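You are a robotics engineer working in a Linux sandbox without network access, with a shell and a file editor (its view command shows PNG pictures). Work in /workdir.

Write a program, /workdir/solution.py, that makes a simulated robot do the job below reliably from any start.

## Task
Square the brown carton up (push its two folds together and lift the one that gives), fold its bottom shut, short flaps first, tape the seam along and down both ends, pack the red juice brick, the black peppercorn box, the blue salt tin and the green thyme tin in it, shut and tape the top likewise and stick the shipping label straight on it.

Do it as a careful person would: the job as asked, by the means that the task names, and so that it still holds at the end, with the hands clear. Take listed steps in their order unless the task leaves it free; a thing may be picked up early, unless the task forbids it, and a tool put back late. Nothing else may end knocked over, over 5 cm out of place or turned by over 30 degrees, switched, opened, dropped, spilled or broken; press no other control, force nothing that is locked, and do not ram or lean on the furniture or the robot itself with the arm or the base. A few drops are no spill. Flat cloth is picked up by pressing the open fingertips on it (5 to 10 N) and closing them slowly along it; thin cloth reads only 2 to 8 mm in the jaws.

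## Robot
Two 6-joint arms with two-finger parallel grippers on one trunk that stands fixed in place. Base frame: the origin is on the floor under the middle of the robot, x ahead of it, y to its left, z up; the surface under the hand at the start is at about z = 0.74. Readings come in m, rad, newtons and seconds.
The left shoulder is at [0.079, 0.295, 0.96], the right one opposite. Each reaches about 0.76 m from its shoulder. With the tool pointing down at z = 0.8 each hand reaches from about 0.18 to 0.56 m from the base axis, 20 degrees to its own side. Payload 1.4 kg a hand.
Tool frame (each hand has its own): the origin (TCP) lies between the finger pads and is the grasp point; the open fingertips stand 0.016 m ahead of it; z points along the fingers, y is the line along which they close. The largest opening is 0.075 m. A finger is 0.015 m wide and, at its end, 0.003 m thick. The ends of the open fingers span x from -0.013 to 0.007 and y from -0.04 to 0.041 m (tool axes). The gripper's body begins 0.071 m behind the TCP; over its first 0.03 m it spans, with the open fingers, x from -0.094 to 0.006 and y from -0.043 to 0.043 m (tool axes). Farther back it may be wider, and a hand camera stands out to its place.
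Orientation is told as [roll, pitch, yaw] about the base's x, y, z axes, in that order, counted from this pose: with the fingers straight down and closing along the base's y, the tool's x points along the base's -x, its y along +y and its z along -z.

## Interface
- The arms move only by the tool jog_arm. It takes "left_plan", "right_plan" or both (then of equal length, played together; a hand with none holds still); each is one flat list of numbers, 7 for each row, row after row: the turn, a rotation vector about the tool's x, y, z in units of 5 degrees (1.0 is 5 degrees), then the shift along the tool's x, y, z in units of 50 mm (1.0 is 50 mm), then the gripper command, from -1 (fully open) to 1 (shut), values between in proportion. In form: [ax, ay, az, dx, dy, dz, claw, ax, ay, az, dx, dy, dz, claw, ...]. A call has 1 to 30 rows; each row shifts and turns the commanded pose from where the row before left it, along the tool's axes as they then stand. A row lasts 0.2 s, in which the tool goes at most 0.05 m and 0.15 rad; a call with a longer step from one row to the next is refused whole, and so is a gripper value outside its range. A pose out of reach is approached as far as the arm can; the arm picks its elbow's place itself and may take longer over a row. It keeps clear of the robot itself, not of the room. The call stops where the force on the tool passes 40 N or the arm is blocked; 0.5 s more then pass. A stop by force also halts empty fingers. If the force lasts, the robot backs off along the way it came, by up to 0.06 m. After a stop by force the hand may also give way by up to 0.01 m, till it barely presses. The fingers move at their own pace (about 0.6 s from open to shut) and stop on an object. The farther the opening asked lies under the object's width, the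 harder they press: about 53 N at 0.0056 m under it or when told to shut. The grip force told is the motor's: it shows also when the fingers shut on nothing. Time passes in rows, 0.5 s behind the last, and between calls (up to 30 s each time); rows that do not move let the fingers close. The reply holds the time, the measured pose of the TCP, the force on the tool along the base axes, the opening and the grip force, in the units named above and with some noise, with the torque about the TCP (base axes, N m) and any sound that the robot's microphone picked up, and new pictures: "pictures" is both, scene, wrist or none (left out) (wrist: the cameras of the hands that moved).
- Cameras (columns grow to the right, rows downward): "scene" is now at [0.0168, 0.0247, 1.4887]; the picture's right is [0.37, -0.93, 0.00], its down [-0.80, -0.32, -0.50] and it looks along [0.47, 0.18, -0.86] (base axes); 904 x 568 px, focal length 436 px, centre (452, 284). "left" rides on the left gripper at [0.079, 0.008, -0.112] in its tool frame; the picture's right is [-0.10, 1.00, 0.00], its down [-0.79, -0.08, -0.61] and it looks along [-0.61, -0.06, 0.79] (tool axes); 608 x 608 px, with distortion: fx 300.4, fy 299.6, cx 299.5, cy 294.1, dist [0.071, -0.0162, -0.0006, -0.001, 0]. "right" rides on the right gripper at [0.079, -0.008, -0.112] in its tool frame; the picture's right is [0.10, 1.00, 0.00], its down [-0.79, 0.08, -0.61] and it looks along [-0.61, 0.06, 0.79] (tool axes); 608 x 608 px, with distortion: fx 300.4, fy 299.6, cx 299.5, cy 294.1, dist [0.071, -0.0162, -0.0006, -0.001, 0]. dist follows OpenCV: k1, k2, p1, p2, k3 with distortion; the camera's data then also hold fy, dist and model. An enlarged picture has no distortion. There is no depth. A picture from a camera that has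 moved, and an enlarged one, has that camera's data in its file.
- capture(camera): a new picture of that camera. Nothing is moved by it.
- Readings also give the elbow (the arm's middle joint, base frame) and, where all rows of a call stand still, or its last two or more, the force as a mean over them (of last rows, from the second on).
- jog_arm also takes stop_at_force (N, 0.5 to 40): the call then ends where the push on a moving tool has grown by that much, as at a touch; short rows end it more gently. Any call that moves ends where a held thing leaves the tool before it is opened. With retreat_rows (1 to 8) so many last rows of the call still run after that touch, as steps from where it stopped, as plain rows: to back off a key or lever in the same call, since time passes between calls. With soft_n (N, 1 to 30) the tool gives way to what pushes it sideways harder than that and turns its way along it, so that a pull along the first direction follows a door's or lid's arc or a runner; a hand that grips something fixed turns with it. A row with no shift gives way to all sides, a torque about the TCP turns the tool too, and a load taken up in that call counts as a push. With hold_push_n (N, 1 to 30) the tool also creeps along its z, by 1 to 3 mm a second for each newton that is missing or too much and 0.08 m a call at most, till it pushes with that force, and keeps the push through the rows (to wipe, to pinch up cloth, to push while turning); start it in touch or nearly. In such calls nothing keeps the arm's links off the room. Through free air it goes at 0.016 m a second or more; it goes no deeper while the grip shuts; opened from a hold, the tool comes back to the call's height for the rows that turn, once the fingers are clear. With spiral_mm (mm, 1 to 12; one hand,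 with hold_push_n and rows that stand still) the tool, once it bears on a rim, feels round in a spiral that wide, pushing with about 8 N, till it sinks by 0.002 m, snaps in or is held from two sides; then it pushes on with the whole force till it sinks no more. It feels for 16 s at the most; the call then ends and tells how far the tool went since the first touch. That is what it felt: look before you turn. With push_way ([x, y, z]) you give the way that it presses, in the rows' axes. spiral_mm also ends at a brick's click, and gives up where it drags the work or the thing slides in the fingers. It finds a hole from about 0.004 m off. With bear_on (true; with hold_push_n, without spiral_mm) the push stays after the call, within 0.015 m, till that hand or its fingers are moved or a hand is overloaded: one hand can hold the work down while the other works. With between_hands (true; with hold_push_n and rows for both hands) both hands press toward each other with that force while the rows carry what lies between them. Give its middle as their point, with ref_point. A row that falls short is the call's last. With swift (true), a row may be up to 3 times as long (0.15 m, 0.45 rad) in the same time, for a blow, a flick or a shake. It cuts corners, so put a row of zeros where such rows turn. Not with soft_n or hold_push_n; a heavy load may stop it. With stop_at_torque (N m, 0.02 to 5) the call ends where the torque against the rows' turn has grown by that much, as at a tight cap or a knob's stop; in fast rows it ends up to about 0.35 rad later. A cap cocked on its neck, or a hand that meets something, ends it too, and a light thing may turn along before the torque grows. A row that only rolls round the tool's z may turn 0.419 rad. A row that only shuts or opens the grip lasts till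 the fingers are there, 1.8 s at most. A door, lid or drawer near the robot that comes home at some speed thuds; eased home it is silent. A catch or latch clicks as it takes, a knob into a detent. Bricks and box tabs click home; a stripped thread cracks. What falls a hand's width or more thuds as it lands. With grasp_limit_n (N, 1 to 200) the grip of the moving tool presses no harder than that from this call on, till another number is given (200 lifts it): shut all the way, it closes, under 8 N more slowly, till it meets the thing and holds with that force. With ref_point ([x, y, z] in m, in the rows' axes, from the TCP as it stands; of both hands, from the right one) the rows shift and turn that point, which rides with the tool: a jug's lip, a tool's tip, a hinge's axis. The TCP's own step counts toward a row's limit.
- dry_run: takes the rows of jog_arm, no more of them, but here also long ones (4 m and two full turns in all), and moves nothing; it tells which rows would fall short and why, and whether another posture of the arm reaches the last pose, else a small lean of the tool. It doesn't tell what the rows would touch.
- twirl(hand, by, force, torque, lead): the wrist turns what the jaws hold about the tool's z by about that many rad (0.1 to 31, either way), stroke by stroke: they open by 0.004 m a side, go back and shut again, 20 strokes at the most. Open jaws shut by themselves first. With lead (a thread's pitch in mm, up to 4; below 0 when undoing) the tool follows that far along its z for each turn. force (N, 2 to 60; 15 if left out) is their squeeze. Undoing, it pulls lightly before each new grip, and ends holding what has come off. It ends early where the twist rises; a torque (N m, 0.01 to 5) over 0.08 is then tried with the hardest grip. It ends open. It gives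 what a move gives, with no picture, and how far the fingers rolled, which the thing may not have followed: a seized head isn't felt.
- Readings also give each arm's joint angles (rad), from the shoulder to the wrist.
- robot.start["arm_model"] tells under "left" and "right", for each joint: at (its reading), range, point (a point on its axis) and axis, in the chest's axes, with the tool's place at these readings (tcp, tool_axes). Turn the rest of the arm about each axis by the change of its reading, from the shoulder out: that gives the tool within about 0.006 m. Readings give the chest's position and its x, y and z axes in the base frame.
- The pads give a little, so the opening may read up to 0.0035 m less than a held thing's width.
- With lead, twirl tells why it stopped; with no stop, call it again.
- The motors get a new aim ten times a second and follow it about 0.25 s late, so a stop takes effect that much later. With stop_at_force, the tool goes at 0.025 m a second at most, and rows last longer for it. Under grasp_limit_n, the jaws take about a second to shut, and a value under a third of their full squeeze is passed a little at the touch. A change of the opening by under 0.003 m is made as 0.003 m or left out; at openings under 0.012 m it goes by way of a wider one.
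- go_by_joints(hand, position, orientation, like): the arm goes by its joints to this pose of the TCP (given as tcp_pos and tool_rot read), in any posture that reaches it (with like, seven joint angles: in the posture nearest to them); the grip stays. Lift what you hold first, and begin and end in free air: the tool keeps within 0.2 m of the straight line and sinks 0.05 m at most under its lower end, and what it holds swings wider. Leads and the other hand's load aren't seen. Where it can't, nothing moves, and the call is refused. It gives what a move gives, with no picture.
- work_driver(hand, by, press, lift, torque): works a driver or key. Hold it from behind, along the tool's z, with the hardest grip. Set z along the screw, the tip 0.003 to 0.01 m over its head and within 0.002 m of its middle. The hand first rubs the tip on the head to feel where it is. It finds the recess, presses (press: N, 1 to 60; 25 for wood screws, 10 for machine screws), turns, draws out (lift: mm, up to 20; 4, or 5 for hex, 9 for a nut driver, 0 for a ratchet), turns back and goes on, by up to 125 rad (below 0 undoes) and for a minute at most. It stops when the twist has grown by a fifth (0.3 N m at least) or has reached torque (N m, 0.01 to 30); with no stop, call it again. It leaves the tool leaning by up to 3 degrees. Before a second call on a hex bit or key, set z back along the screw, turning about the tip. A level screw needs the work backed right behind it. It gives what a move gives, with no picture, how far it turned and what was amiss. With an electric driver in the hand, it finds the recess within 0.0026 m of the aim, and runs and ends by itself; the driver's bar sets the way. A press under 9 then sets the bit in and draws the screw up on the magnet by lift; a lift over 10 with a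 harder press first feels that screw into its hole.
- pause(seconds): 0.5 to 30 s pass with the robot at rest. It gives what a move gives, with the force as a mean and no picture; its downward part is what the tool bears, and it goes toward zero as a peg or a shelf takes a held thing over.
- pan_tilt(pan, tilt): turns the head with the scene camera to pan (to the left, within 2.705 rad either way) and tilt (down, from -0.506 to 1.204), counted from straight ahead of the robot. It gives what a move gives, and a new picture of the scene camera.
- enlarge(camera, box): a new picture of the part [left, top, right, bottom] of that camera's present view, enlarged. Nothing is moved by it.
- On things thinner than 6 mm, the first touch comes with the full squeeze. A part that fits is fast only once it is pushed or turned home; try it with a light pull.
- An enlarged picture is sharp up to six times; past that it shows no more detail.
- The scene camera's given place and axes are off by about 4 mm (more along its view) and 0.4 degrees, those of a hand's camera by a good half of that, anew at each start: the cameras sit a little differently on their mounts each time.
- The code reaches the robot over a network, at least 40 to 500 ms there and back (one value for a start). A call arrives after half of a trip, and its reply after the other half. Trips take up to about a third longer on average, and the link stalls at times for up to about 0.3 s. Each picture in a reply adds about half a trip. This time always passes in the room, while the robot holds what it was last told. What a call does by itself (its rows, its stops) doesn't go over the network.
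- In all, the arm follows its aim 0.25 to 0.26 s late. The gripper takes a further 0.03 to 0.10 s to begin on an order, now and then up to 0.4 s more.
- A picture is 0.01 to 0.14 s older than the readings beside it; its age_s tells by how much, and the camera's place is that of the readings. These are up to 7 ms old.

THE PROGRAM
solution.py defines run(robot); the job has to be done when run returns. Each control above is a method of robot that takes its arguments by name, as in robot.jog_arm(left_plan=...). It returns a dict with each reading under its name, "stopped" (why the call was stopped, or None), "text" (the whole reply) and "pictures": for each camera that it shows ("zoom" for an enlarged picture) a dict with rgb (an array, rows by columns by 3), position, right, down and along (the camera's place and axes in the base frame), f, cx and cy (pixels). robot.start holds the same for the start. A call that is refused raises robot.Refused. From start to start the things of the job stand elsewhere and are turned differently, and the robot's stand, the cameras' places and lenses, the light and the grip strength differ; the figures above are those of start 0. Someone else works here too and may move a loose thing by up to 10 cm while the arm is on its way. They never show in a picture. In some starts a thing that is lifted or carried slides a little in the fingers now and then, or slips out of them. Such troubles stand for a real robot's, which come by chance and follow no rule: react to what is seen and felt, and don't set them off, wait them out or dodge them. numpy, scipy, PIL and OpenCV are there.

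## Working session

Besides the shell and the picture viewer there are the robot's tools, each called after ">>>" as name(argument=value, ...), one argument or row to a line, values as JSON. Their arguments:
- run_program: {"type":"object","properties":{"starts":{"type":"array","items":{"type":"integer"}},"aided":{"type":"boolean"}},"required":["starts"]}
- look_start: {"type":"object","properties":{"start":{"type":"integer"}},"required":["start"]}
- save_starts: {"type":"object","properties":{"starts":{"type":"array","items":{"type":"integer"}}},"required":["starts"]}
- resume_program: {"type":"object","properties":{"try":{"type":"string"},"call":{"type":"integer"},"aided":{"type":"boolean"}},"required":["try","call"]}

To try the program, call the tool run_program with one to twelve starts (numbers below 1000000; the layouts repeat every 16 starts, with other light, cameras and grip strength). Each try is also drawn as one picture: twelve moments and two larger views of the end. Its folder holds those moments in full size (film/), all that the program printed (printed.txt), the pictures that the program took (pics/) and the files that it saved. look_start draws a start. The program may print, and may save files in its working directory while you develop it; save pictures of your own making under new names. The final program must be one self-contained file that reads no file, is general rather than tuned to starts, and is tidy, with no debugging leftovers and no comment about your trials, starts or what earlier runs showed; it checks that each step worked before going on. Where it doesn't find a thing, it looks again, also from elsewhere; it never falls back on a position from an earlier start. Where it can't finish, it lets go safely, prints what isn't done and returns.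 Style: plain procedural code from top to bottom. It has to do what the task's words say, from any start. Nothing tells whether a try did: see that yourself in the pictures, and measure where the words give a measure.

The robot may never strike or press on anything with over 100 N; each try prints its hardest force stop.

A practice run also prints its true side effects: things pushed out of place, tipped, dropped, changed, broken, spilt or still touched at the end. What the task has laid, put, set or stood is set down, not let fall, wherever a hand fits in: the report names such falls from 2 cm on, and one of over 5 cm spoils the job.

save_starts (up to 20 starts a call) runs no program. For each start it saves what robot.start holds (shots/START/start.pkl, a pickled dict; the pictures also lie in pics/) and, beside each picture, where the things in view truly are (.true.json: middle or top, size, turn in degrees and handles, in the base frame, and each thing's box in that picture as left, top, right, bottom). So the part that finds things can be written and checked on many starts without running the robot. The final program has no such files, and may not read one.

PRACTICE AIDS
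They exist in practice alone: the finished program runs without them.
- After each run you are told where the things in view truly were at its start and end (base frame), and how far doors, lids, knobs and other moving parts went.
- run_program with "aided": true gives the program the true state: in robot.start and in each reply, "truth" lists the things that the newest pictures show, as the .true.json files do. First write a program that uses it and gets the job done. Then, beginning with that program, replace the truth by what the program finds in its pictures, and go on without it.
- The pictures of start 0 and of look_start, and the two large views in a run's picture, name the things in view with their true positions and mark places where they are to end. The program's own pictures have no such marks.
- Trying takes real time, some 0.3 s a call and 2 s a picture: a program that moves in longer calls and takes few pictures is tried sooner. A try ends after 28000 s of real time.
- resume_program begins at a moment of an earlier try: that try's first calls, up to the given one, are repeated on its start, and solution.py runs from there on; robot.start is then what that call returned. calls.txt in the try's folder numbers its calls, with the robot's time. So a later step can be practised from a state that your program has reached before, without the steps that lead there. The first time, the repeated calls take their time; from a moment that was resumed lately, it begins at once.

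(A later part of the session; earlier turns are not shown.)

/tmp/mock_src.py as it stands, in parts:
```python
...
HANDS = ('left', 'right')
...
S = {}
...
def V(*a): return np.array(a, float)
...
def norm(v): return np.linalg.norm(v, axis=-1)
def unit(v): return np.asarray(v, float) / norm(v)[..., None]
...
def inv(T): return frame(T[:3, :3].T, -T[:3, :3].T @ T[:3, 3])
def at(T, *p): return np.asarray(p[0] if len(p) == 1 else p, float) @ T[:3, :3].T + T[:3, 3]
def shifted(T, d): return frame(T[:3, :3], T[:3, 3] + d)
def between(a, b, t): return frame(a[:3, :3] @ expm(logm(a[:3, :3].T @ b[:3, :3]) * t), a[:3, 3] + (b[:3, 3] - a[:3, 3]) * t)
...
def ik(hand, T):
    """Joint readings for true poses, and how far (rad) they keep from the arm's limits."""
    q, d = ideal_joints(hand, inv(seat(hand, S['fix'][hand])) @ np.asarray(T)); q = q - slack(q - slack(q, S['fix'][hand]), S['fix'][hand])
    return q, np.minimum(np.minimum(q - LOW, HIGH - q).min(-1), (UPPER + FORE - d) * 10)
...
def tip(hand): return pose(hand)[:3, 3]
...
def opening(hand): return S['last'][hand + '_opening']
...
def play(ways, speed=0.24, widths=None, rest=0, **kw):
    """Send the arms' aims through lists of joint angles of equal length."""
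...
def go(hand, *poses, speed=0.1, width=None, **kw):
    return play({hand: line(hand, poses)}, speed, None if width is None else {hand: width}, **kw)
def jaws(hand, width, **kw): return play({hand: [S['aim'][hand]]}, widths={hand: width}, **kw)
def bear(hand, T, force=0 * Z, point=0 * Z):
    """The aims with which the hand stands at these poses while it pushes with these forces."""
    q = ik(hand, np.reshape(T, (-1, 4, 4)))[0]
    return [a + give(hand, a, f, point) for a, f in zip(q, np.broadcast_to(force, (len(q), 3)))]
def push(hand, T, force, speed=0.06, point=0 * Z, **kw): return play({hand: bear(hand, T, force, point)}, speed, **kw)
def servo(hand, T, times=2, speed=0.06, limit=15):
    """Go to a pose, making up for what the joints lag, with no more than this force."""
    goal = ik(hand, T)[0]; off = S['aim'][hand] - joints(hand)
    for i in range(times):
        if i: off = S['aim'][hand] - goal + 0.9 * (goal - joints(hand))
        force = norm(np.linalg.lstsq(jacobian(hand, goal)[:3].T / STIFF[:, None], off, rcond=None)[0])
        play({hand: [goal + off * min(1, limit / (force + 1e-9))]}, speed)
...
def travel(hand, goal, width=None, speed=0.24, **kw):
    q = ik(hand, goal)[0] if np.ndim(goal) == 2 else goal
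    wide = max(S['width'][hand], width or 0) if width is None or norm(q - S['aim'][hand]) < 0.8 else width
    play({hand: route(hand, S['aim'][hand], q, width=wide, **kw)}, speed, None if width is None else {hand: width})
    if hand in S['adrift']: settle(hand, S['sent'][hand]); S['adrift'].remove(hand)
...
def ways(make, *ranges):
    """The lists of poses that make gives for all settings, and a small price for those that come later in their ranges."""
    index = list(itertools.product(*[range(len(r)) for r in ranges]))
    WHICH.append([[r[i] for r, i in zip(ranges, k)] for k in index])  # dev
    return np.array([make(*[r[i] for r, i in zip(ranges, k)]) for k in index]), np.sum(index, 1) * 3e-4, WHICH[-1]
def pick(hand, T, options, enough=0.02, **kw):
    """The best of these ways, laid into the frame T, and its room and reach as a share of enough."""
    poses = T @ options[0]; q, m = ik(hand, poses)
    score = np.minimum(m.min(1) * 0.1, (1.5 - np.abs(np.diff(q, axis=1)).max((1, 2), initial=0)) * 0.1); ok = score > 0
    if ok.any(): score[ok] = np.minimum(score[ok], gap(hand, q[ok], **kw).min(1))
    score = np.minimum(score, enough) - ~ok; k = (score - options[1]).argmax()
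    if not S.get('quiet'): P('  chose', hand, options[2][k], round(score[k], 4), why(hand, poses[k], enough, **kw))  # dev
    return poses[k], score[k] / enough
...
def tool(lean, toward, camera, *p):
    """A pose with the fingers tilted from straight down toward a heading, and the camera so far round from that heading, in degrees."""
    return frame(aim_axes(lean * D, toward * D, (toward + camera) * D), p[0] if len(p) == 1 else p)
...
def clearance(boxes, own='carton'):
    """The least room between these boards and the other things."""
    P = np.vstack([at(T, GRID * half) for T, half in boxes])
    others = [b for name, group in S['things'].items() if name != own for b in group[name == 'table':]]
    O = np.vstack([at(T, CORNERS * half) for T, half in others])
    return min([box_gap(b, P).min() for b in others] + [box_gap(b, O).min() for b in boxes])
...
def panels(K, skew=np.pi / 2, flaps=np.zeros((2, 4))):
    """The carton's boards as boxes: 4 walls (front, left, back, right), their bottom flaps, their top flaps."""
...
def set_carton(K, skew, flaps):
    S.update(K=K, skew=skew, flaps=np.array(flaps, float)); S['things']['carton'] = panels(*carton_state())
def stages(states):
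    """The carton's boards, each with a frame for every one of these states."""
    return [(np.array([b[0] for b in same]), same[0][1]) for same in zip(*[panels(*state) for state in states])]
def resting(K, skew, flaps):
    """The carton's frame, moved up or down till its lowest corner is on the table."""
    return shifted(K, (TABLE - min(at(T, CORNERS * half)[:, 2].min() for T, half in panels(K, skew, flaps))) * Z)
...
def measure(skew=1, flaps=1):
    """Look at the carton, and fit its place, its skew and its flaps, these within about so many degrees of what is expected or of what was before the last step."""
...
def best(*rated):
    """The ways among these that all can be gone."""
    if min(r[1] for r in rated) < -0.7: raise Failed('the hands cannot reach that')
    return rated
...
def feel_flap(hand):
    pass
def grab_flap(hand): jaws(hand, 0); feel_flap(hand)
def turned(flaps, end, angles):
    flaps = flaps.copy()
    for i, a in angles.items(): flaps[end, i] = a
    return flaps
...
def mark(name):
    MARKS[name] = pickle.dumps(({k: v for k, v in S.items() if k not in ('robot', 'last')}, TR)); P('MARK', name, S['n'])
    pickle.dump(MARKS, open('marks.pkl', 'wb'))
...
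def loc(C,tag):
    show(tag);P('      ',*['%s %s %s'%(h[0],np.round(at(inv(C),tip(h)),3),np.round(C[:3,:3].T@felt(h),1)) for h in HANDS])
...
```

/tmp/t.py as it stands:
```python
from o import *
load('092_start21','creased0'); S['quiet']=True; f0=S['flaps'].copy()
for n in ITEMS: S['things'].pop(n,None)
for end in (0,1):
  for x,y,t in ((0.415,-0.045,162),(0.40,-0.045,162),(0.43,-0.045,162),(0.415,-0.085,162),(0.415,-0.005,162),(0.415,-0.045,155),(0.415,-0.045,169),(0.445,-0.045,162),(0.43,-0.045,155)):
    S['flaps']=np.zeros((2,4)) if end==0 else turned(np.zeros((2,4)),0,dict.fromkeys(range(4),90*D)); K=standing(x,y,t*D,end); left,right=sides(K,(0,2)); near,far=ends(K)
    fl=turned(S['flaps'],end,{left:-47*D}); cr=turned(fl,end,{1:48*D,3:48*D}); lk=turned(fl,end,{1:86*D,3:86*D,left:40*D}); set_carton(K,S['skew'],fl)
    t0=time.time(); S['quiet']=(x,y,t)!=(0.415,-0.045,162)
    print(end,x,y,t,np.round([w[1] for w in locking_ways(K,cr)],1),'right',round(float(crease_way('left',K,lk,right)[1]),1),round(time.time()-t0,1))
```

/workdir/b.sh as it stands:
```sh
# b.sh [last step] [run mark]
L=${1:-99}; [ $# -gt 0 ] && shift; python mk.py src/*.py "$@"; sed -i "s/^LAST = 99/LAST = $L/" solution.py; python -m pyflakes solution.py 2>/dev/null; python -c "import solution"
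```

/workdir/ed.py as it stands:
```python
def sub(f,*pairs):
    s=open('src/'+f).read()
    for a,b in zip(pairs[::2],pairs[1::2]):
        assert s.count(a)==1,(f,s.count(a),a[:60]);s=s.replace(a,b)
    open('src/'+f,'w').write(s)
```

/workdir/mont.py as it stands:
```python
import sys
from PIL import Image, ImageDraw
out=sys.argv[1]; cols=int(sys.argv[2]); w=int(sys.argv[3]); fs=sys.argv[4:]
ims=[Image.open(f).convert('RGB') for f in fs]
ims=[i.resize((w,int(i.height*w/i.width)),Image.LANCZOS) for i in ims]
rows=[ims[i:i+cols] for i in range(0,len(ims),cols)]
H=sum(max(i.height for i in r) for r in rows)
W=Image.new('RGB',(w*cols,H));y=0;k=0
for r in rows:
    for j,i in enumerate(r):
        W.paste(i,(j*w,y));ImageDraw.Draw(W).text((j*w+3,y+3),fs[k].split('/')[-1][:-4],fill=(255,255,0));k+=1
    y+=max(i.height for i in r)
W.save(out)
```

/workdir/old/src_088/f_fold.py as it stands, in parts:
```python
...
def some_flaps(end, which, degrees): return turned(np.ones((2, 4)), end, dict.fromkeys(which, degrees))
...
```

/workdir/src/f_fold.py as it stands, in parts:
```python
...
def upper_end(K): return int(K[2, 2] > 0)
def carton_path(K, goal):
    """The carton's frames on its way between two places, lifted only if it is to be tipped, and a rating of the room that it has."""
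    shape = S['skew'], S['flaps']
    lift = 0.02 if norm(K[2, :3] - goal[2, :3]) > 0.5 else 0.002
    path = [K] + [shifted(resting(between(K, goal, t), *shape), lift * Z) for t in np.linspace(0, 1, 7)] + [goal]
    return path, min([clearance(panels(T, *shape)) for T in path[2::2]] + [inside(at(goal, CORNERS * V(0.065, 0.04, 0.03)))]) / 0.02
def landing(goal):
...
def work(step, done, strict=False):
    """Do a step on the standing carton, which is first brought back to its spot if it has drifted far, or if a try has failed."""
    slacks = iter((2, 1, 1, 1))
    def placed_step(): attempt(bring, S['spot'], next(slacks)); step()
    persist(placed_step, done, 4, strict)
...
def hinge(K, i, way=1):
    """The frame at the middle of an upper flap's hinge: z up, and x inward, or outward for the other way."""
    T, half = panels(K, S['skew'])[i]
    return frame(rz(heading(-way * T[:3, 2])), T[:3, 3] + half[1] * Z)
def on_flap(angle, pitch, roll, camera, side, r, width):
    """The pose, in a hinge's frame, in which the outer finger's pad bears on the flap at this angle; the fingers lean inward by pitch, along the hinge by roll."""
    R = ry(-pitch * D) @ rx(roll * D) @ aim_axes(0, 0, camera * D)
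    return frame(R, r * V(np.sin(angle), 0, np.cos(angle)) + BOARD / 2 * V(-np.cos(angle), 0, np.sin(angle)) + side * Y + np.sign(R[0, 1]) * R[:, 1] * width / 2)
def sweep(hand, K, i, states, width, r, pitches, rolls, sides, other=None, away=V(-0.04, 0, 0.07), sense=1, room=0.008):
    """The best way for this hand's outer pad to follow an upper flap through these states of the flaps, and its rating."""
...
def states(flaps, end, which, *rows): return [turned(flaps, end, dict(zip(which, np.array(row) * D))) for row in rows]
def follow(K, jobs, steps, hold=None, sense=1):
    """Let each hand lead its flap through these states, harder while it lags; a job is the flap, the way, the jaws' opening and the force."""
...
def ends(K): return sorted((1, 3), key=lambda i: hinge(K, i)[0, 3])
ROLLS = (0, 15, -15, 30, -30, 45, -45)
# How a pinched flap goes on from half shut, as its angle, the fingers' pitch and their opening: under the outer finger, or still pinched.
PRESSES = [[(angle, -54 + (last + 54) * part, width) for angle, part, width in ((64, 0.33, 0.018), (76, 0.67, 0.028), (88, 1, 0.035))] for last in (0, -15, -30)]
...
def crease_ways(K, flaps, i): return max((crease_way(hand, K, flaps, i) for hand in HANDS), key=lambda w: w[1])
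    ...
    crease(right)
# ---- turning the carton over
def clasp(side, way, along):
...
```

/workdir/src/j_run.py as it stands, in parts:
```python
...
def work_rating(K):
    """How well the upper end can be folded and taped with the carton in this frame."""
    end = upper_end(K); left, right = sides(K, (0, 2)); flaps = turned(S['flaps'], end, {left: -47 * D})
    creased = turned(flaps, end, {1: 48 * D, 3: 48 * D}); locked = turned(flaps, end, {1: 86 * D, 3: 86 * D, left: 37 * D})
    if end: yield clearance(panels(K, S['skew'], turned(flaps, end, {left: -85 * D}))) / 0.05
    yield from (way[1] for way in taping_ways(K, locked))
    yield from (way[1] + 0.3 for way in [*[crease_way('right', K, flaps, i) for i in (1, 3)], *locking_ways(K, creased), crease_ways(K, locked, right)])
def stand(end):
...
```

View /workdir/runs/096_start17/film.png

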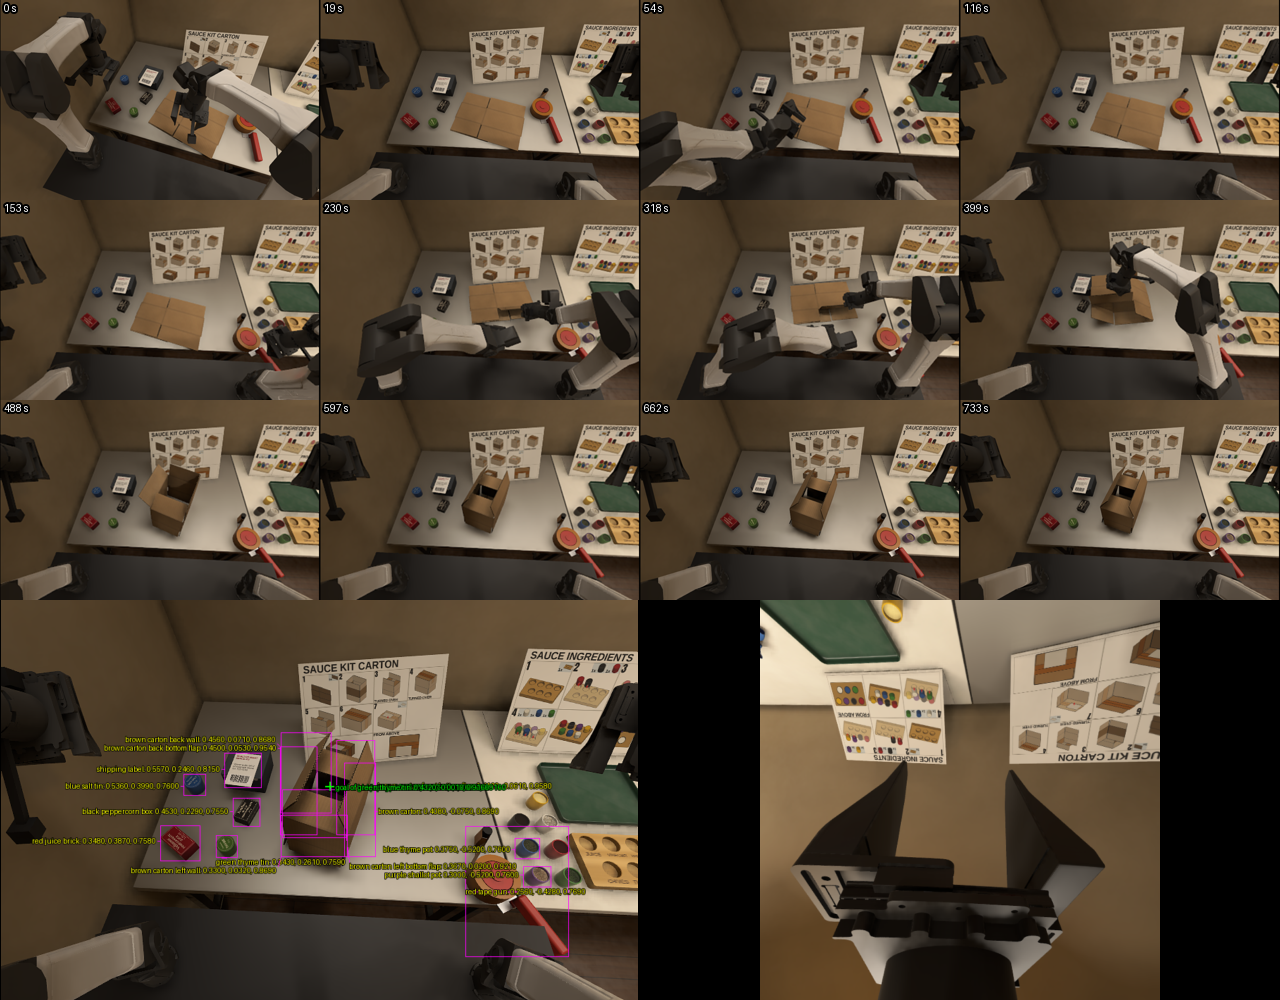

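```bash
cd /workdir && ls runs/096_start16/*.jpg | tail -5; ls runs/096_start16/film | tail -4; python mont.py /tmp/m.jpg 2 500 $(ls runs/096_start16/fit_*.jpg | tail -1) runs/096_start16/film/$(ls runs/096_start16/film | tail -3 | head -1); sed -n '/move left/,/measured/p' runs/096_start16/log.txt | head -24 | cut -c1-130
```

```text
runs/096_start16/fit_216.jpg
runs/096_start16/fit_233.jpg
runs/096_start16/fit_247.jpg
runs/096_start16/fit_261.jpg
runs/096_start16/fit_278.jpg
08_324s.png
09_392s.png
10_437s.png
11_487s.png
  move left [ 0.405 -0.005  0.869] 155 0.88
#218 t=391.8 l p=[ 0.3874 -0.0245  0.9603] F=[ 1.9 -1.  -1. ] o=0.0400
#219 t=393.5 l p=[ 0.4116 -0.0504  0.9271] F=[ 3.1 -2.1 -1.9] o=0.0400
#220 t=394.4 l p=[ 0.4159 -0.0555  0.93  ] F=[ 2.5 -1.5 -1.4] o=0.0400
#221 t=395.3 l p=[ 0.416  -0.0558  0.9309] F=[ 2.2 -1.3 -1.2] o=0.0400
#222 t=396.6 l p=[ 0.4161 -0.056   0.931 ] F=[ 2.1 -1.2 -1.1] o=0.0025
#223 t=400.7 l p=[0.39   0.1265 0.9884] F=[-1.   1.4 -1.6] o=0.0025
#224 t=402.0 l p=[0.3872 0.1242 0.9847] F=[ 2.7 -3.2 -6.3] o=0.0025
#225 t=403.1 l p=[0.3865 0.1235 0.9837] F=[  3.6  -3.8 -10.2] o=0.0028
#226 t=404.0 l p=[0.3863 0.1233 0.9836] F=[  3.5  -3.3 -10.5] o=0.0028
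#227 t=405.1 l p=[0.3855 0.1292 0.9629] F=[ 1.  -1.2 -6. ] o=0.0299
   T down ([0.383, -0.063, 0.865], -23.0, 77) bbf:-70 btf:-2 lw:87 rw:87
       l [0.385 0.129 0.963] [ 1.  -1.2 -6. ] r [ 0.312 -0.375  1.134] [-0.4 -0.   0. ]
#228 t=406.8 l p=[0.359  0.1673 0.9744] F=[-1.6  3.4  2.1] o=0.0297
#229 t=409.5 l p=[0.2257 0.3513 1.236 ] F=[-2.6  2.   0.3] o=0.0297
  shares [0.41 0.06]
  == measured 0.41 front wall err [ 68. -11.   4.] K [ 0.405 -0.005  0.869] long axis 155.0 skew 93.2 [[-1, 0, -46, 0], [1, 0, 0, 
  move left [ 0.405 -0.005  0.869] 155 0.88
#235 t=418.9 l p=[0.3607 0.1726 0.9865] F=[ 3.2 -5.5 -4. ] o=0.0398
#236 t=420.6 l p=[0.3817 0.1335 0.9597] F=[ 2.5 -4.3 -2.7] o=0.0398
#237 t=421.5 l p=[0.3809 0.1304 0.9567] F=[ 2.3 -3.8 -2.2] o=0.0398
#238 t=422.4 l p=[0.3808 0.1305 0.9565] F=[ 2.4 -3.8 -2.1] o=0.0398
#239 t=423.5 l p=[0.3802 0.1305 0.9547] F=[ 1.6 -2.8 -1.6] o=0.0000
TROUBLE the flap is not in the hand
```

View /tmp/m.jpg

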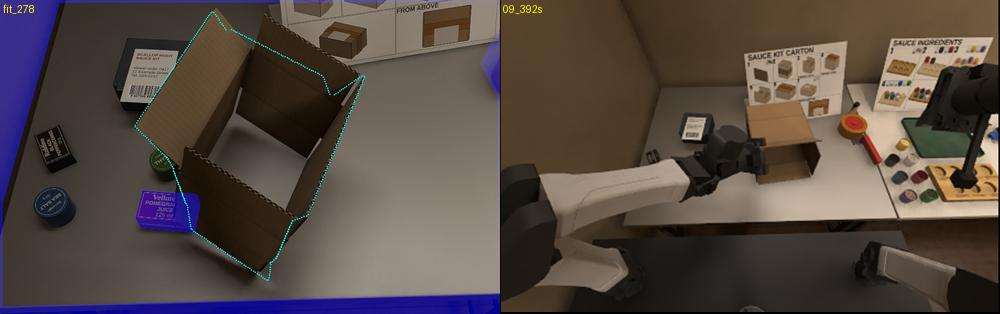

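```bash
cd /workdir && cp -r src old/src_096 && cat > /tmp/e.py <<'EOF'
from ed import sub
s=open('src/f_fold.py').read()
a=s.index("# How a pinched flap goes on"); b=s.index("# ---- turning the carton over")
s=s[:a]+'''# How a pinched short flap goes on under the outer finger from half shut: its angle, the fingers' pitch and their opening.
PRESSES = [[(angle, -54 + (last + 54) * part, width) for angle, part, width in ((64, 0.33, 0.018), (76, 0.67, 0.028), (88, 1, 0.035))] for last in (0, -15, -30)]
def crease_way(hand, K, flaps, i, other=None):
    """The best way for this hand to pinch an upper flap and turn it halfway in, and then to press a short flap down or to leave a long one."""
    end = upper_end(K); short = i % 2; first = [(a, -a, 0) for a in np.linspace(min(flaps[end, i] / D, 45), 54 if short else 58, 5 + 3 * (flaps[end, i] < -20 * D))]
    endings = PRESSES if short else [[]]
    def clear_of(T): return shifted(T, 0.042 * unit(unit(T[:3, 3] * V(1, 0, 1)) - T[:3, 2] / 2))
    def way(roll, side, camera, k):
        T = [on_flap(angle * D, pitch, roll, camera, side, 0.056, width) for angle, pitch, width in first + endings[k]]
        return [clear_of(T[0])] + T + [shifted(T[-1], V(-0.02, 0, 0.075)) if short else clear_of(T[-1])]
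    moving = stages([(K, S['skew'], turned(flaps, end, {i: angle * D})) for angle, *_ in [first[0], *first, *endings[0], [42 if short else 58]]])
    rolls, sides = (ROLLS + (60, -60), (0, 0.02, -0.02, 0.04, -0.04)) if short else ((70, -70, 60, -60, 78, -78, 50, -50), (0.088, -0.088, 0.078, -0.078))
    options = ways(way, rolls, sides, (90, -90), range(len(endings)))
    return pick(hand, hinge(K, i), options, 0.012, width=0.035 if short else 0.006, touch=['carton'], tips=12, skip=['arm'] * (other is None), other=other, carton=moving)
def pinch_flap(hand, near, grip, width=0.04): travel(hand, near, width); go(hand, grip, speed=0.06); servo(hand, grip, limit=4); grab_flap(hand)
def turn_flap(hand, i, way, lever):
    """Turn a pinched upper flap along this way, pressing the carton on the table so far inward of the hinge."""
    for T in way:
        push(hand, T, -7 * Z, point=at(inv(T), at(hinge(S['K'], i), lever, 0, 0))); feel_flap(hand)
        loc(S['K'], 'turn')  # dev
def press_down(hand, T, forces, **kw):
    """Press the fingertips down to this pose, harder while they stay above it."""
    for force in forces:
        push(hand, T, -force * Z, **kw)
        loc(S['K'], 'press')  # dev
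        if tip(hand)[2] - T[2, 3] < 0.007: return
def set_flaps(angles): set_carton(S['K'], S['skew'], turned(S['flaps'], upper_end(S['K']), {i: a * D for i, a in angles.items()}))
def crease(i):
    """Fold a short upper flap in with one hand, and let it spring back to about half shut."""
    way, _, hand = best(max([(*crease_way(hand, S['K'], S['flaps'], i), hand) for hand in HANDS], key=lambda w: w[1]))[0]
    pinch_flap(hand, *way[:2]); turn_flap(hand, i, way[2:-4], 0.04)
    for T, (_, _, width) in zip(way[-4:-1], PRESSES[0]): press_down(hand, T, (5, 8, 11), widths={hand: width})
    play({hand: bear(hand, way[-2:-5:-1])}, 0.08); go(hand, way[-1]); set_flaps({i: 45})
def long_flap_ways(K, flaps, i, other=None):
    """The left hand's way to turn a long flap halfway in, and the right hand's way to press it flat."""
    L, rating = crease_way('left', K, flaps, i, other); yield L, rating
    moving = stages([(K, S['skew'], turned(flaps, upper_end(K), {i: angle * D})) for angle in (58, 58, 75, 90, 44)])
    def way(side, lean, toward, camera): return [tool(lean, toward, camera, x, side, z) for x, z in ((0.046, 0.07), (0.046, 0.033), (0.053, 0.017), (0.056, 0.002), (0.04, 0.08))]
    options = ways(way, (0, 0.025, -0.025), (0, 14), (0, 90, 180, -90), (0, 90, 180, -90))
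    yield pick('right', hinge(K, i), options, 0.012, width=0, touch=['carton'], other=ik('left', L[-2:])[0], carton=moving)
def fold_long_flap(i, L, R, *leave):
    """Turn a long flap halfway in with the left hand; let the right hand leave what it holds, and press the flap flat."""
    pinch_flap('left', *L[:2]); turn_flap('left', i, L[2:-1], 0.02 if S['flaps'][upper_end(S['K']), i] < -20 * D else 0.05); set_flaps({i: 58})
    for T in leave: go('right', T)
    travel('right', R[0], 0); servo('right', between(R[0], R[1], 0.6)); push('right', R[1], -4 * Z)
    loc(S['K'], 'both')  # dev
    push('left', L[-2], 0 * Z); jaws('left', 0.02); go('left', L[-1])
    press_down('right', R[2], (7, 11)); press_down('right', R[3], (13, 17, 21))
    play({'right': bear('right', R[[2, 1, 4]], np.outer((-3, 0, 0), Z))}, 0.06); set_flaps({i: 44, 1: 87, 3: 87})
def locking_ways(K, flaps):
    """The right hand's way down with the far short flap, the left hand's with the near one, and the ways with the left long flap."""
    end = upper_end(K); near, far = ends(K); long = sides(K, (0, 2))[0]; a, b = flaps[end, [near, far]] / D
    steps = states(flaps, end, (near, far), (a, b), (65, b + 3), (80, b + 10), (92, 68), (92, 82), (92, 92))
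    way = np.sign(hinge(K, far)[:3, 1] @ hinge(K, long)[:3, 0]); later = states(steps[-1], end, [long], [20], [40], [60])
    R, rating = sweep('right', K, far, steps + later, 0.075, 0.067, [(p, 0) for p in (0, -15)], -way * V(20, 25, 15), way * V(0.034, 0.028), away=0.1 * Z, room=0.004); yield R, rating, steps
    yield sweep('left', K, near, steps, 0.03, 0.05, [(p, p) for p in (45, 55, 35)], ROLLS, way * V(0.012, 0.022), R[4:7])
    yield from long_flap_ways(K, steps[-1], long, ik('right', R[-2:])[0])
def lock_short_flaps():
    """Hold both short flaps down with the right hand's open fingers, and fold the left long flap over them."""
    K = S['K']; near, far = ends(K); (R, _, steps), (L, _), (turn, _), (press, _) = best(*locking_ways(K, S['flaps']))
    travel('right', R[0], 0.075); travel('left', L[0], 0.03); servo('right', R[1])
    follow(K, {'left': (near, L, 0.03, 5), 'right': (far, R, 0.075, 3)}, steps)
    push('right', R[-2], -4 * Z); go('left', L[-1]); set_carton(K, S['skew'], steps[-1])
    loc(K, 'held')  # dev
    fold_long_flap(sides(K, (0, 2))[0], turn, press, R[-1])
def shut_end():
    """Fold the upper end shut, short flaps first."""
    end = upper_end(S['K']); left, right = sides(S['K'], (0, 2))
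    def folded(i): return measure(3, some_flaps(end, [i], 12)) and S['flaps'][end, i] > 30 * D
    for i in ends(S['K']): work(lambda: crease(i), lambda: folded(i))
    mark('creased%d' % end)  # dev
    work(lock_short_flaps, lambda: folded(left) and S['flaps'][end, [1, 3]].min() > 75 * D)
    mark('locked%d' % end)  # dev
    work(lambda: fold_long_flap(right, *[way for way, _ in best(*long_flap_ways(S['K'], S['flaps'], right))]), lambda: folded(right))
'''+s[b:]
open('src/f_fold.py','w').write(s)
sub('f_fold.py', """    lift = 0.02 if norm(K[2, :3] - goal[2, :3]) > 0.5 else 0.002
    path = [K] + [shifted(resting(between(K, goal, t), *shape), lift * Z) for t in np.linspace(0, 1, 7)] + [goal]
    return path, min([clearance(panels(T, *shape)) for T in path[2::2]]""", """    tipped = norm(K[2, :3] - goal[2, :3]) > 0.5; swung = [shifted(goal, sway * goal[:3, 1]) for sway in (-0.04, 0.04) if tipped and abs(goal[2, 2]) > 0.7]
    path = [K] + [shifted(resting(between(K, goal, t), *shape), (0.02 if tipped else 0.002) * Z) for t in np.linspace(0, 1, 7)] + [goal]
    return path, min([clearance(panels(T, *shape)) for T in path[2::2] + swung]""")
sub('j_run.py', "left: 37 * D})", "left: 44 * D})", "crease_ways(K, locked, right)]", "*long_flap_ways(K, locked, right)]")
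sub('../../tmp/t.py' , "'right',round(float(crease_way('left',K,lk,right)[1]),1)", "'right',np.round([w[1] for w in long_flap_ways(K,lk,right)],1)") if 0 else None
EOF
python /tmp/e.py; sed -i "s/round(float(crease_way('left',K,lk,right)\[1\]),1)/np.round([w[1] for w in long_flap_ways(K,lk,right)],1)/; s/left:40/left:44/" /tmp/t.py; grep -n "crease_ways\|TURNS\|crease_way(" src/*.py | cut -c1-160; sh b.sh && python /tmp/t.py 2>&1 | cut -c1-200
```

```text
src/f_fold.py:86:def crease_way(hand, K, flaps, i, other=None):
src/f_fold.py:113:    way, _, hand = best(max([(*crease_way(hand, S['K'], S['flaps'], i), hand) for hand in HANDS], key=lambda w: w[1]))[0]
src/f_fold.py:119:    L, rating = crease_way('left', K, flaps, i, other); yield L, rating
src/j_run.py:8:    yield from (way[1] + 0.3 for way in [*[crease_way('right', K, flaps, i) for i in (1, 3)], *locking_ways(K, creased), *long_flap_ways(K, locke
  chose right [(0, 0), np.float64(-20.0), np.float64(0.034), 90] 0.004 {}
  chose left [(45, 45), 0, np.float64(0.012), -90] 0.008 {}
  chose left [70, -0.088, -90, 0] 0.012 {}
  chose right [-0.025, 14, 90, 0] -1.0007 {'reach': ((-0.01), 4, [0.9, 0.6, 0.9, 1.5, -0.2, -2.0]), 'arm': ((-0.023), 3)}
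  chose left [-70, 0.088, 90, 0] 0.012 {}
  chose right [0.025, 14, 0, 90] 0.012 {}
0 0.415 -0.045 162 [  1.    1.    1.  -83.4] right [1. 1.] 0.3
0 0.4 -0.045 162 [ 1.   1.   1.  -0.9] right [1. 1.] 0.2
0 0.43 -0.045 162 [  1.    1.    1.  -83.7] right [1.  0.7] 0.2
0 0.415 -0.085 162 [1.  1.  1.  0.1] right [1. 1.] 0.2
0 0.415 -0.005 162 [  1.    1.    1.  -83.4] right [1.  0.8] 0.2
0 0.415 -0.045 155 [ 1.   1.   1.  -0.9] right [1. 1.] 0.3
0 0.415 -0.045 169 [  1.    1.    1.  -84.1] right [1.  0.6] 0.2
0 0.445 -0.045 162 [  1.   1.   1. -84.] right [1.  0.4] 0.2
0 0.43 -0.045 155 [ 1.   1.   1.  -0.9] right [1. 1.] 0.3
  chose right [(0, 0), np.float64(-20.0), np.float64(0.028), 90] 0.004 {}
  chose left [(45, 45), 0, np.float64(0.022), 90] 0.008 {}
  chose left [70, -0.078, -90, 0] -0.0001 {'self': ((-0.0), 9)}
  chose right [0, 14, 180, 90] 0.012 {}
  chose left [-50, 0.088, 90, 0] -0.0064 {'carton': ((-0.006), 5), 'self': ((0.0), 4)}
  chose right [0, 14, 0, 90] 0.012 {}
1 0.415 -0.045 162 [ 1.  1. -0.  1.] right [-0.5  1. ] 0.3
1 0.4 -0.045 162 [ 1.   1.  -0.8  1. ] right [-0.5  1. ] 0.3
1 0.43 -0.045 162 [1. 1. 1. 1.] right [-0.3  1. ] 0.3
1 0.415 -0.085 162 [ 1.  1. -0.  1.] right [-0.5  1. ] 0.3
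1 0.415 -0.005 162 [ 1.  1. -0.  1.] right [-0.5  1. ] 0.3
1 0.415 -0.045 155 [1.  1.  0.7 1. ] right [-0.5  1. ] 0.3
1 0.415 -0.045 169 [ 1.   1.  -0.9  1. ] right [-0.5  1. ] 0.2
1 0.445 -0.045 162 [1. 1. 1. 1.] right [0.1 1. ] 0.2
1 0.43 -0.045 155 [1. 1. 1. 1.] right [-0.3  1. ] 0.3
```

```bash
cd /workdir && cat > /tmp/e.py <<'EOF'
from ed import sub
sub('f_fold.py', "    moving = stages([(K, S['skew'], turned(flaps, end, {i: angle * D})) for angle, *_ in [first[0]", "    yielding = turned(flaps, end, {k: 58 * D for k in (0, 2) if flaps[end, k] > 35 * D})\n    moving = stages([(K, S['skew'], turned(yielding, end, {i: angle * D})) for angle, *_ in [first[0]",
"78, -78, 50, -50)", "50, -50, 40, -40)",
"((0.046, 0.07), (0.046, 0.033), (0.053, 0.017), (0.056, 0.002), (0.04, 0.08))", "((0.042, 0.062), (0.046, 0.033), (0.053, 0.017), (0.056, 0.002), (0.036, 0.07))",
"ways(way, (0, 0.025, -0.025), (0, 14), (0, 90, 180, -90), (0, 90, 180, -90))", "ways(way, (0, 0.025, -0.025, 0.05, -0.05), (8, 18, 28), range(0, 360, 45), (0, 90, 180, -90))")
EOF
python /tmp/e.py;  sh b.sh && python /tmp/t.py 2>&1 | cut -c1-200
```

```text
  chose right [(0, 0), np.float64(-20.0), np.float64(0.034), 90] 0.004 {}
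  chose left [(45, 45), 0, np.float64(0.012), -90] 0.008 {}
  chose left [70, -0.088, -90, 0] 0.012 {}
  chose right [0, 28, 180, 180] 0.012 {}
  chose left [-70, 0.088, 90, 0] 0.012 {}
  chose right [0, 18, 0, 90] 0.012 {}
0 0.415 -0.045 162 [1. 1. 1. 1.] right [1. 1.] 0.5
0 0.4 -0.045 162 [1. 1. 1. 1.] right [1. 1.] 0.4
0 0.43 -0.045 162 [1. 1. 1. 1.] right [1. 1.] 0.4
0 0.415 -0.085 162 [1. 1. 1. 1.] right [1. 1.] 0.4
0 0.415 -0.005 162 [1. 1. 1. 1.] right [1. 1.] 0.4
0 0.415 -0.045 155 [1. 1. 1. 1.] right [1. 1.] 0.4
0 0.415 -0.045 169 [1. 1. 1. 1.] right [1. 1.] 0.3
0 0.445 -0.045 162 [1. 1. 1. 1.] right [1. 1.] 0.3
0 0.43 -0.045 155 [1. 1. 1. 1.] right [1. 1.] 0.4
  chose right [(0, 0), np.float64(-20.0), np.float64(0.028), 90] 0.004 {}
  chose left [(45, 45), 0, np.float64(0.022), 90] 0.008 {}
  chose left [70, -0.078, -90, 0] -0.0001 {'self': ((-0.0), 9)}
  chose right [0, 8, 135, -90] 0.012 {}
  chose left [-40, 0.088, 90, 0] 0.0024 {'carton': ((0.002), 5)}
  chose right [0, 8, 0, 90] 0.012 {}
1 0.415 -0.045 162 [ 1.  1. -0.  1.] right [0.2 1. ] 0.5
1 0.4 -0.045 162 [ 1.   1.  -0.8  1. ] right [0.2 1. ] 0.5
1 0.43 -0.045 162 [1. 1. 1. 1.] right [0.2 1. ] 0.5
1 0.415 -0.085 162 [ 1.  1. -0.  1.] right [0.2 1. ] 0.5
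1 0.415 -0.005 162 [ 1.  1. -0.  1.] right [0.2 1. ] 0.4
1 0.415 -0.045 155 [1.  1.  0.7 1. ] right [0.2 1. ] 0.5
1 0.415 -0.045 169 [ 1.   1.  -0.8  1. ] right [0.2 1. ] 0.5
1 0.445 -0.045 162 [1. 1. 1. 1.] right [0.4 1. ] 0.4
1 0.43 -0.045 155 [1. 1. 1. 1.] right [0.2 1. ] 0.5
```

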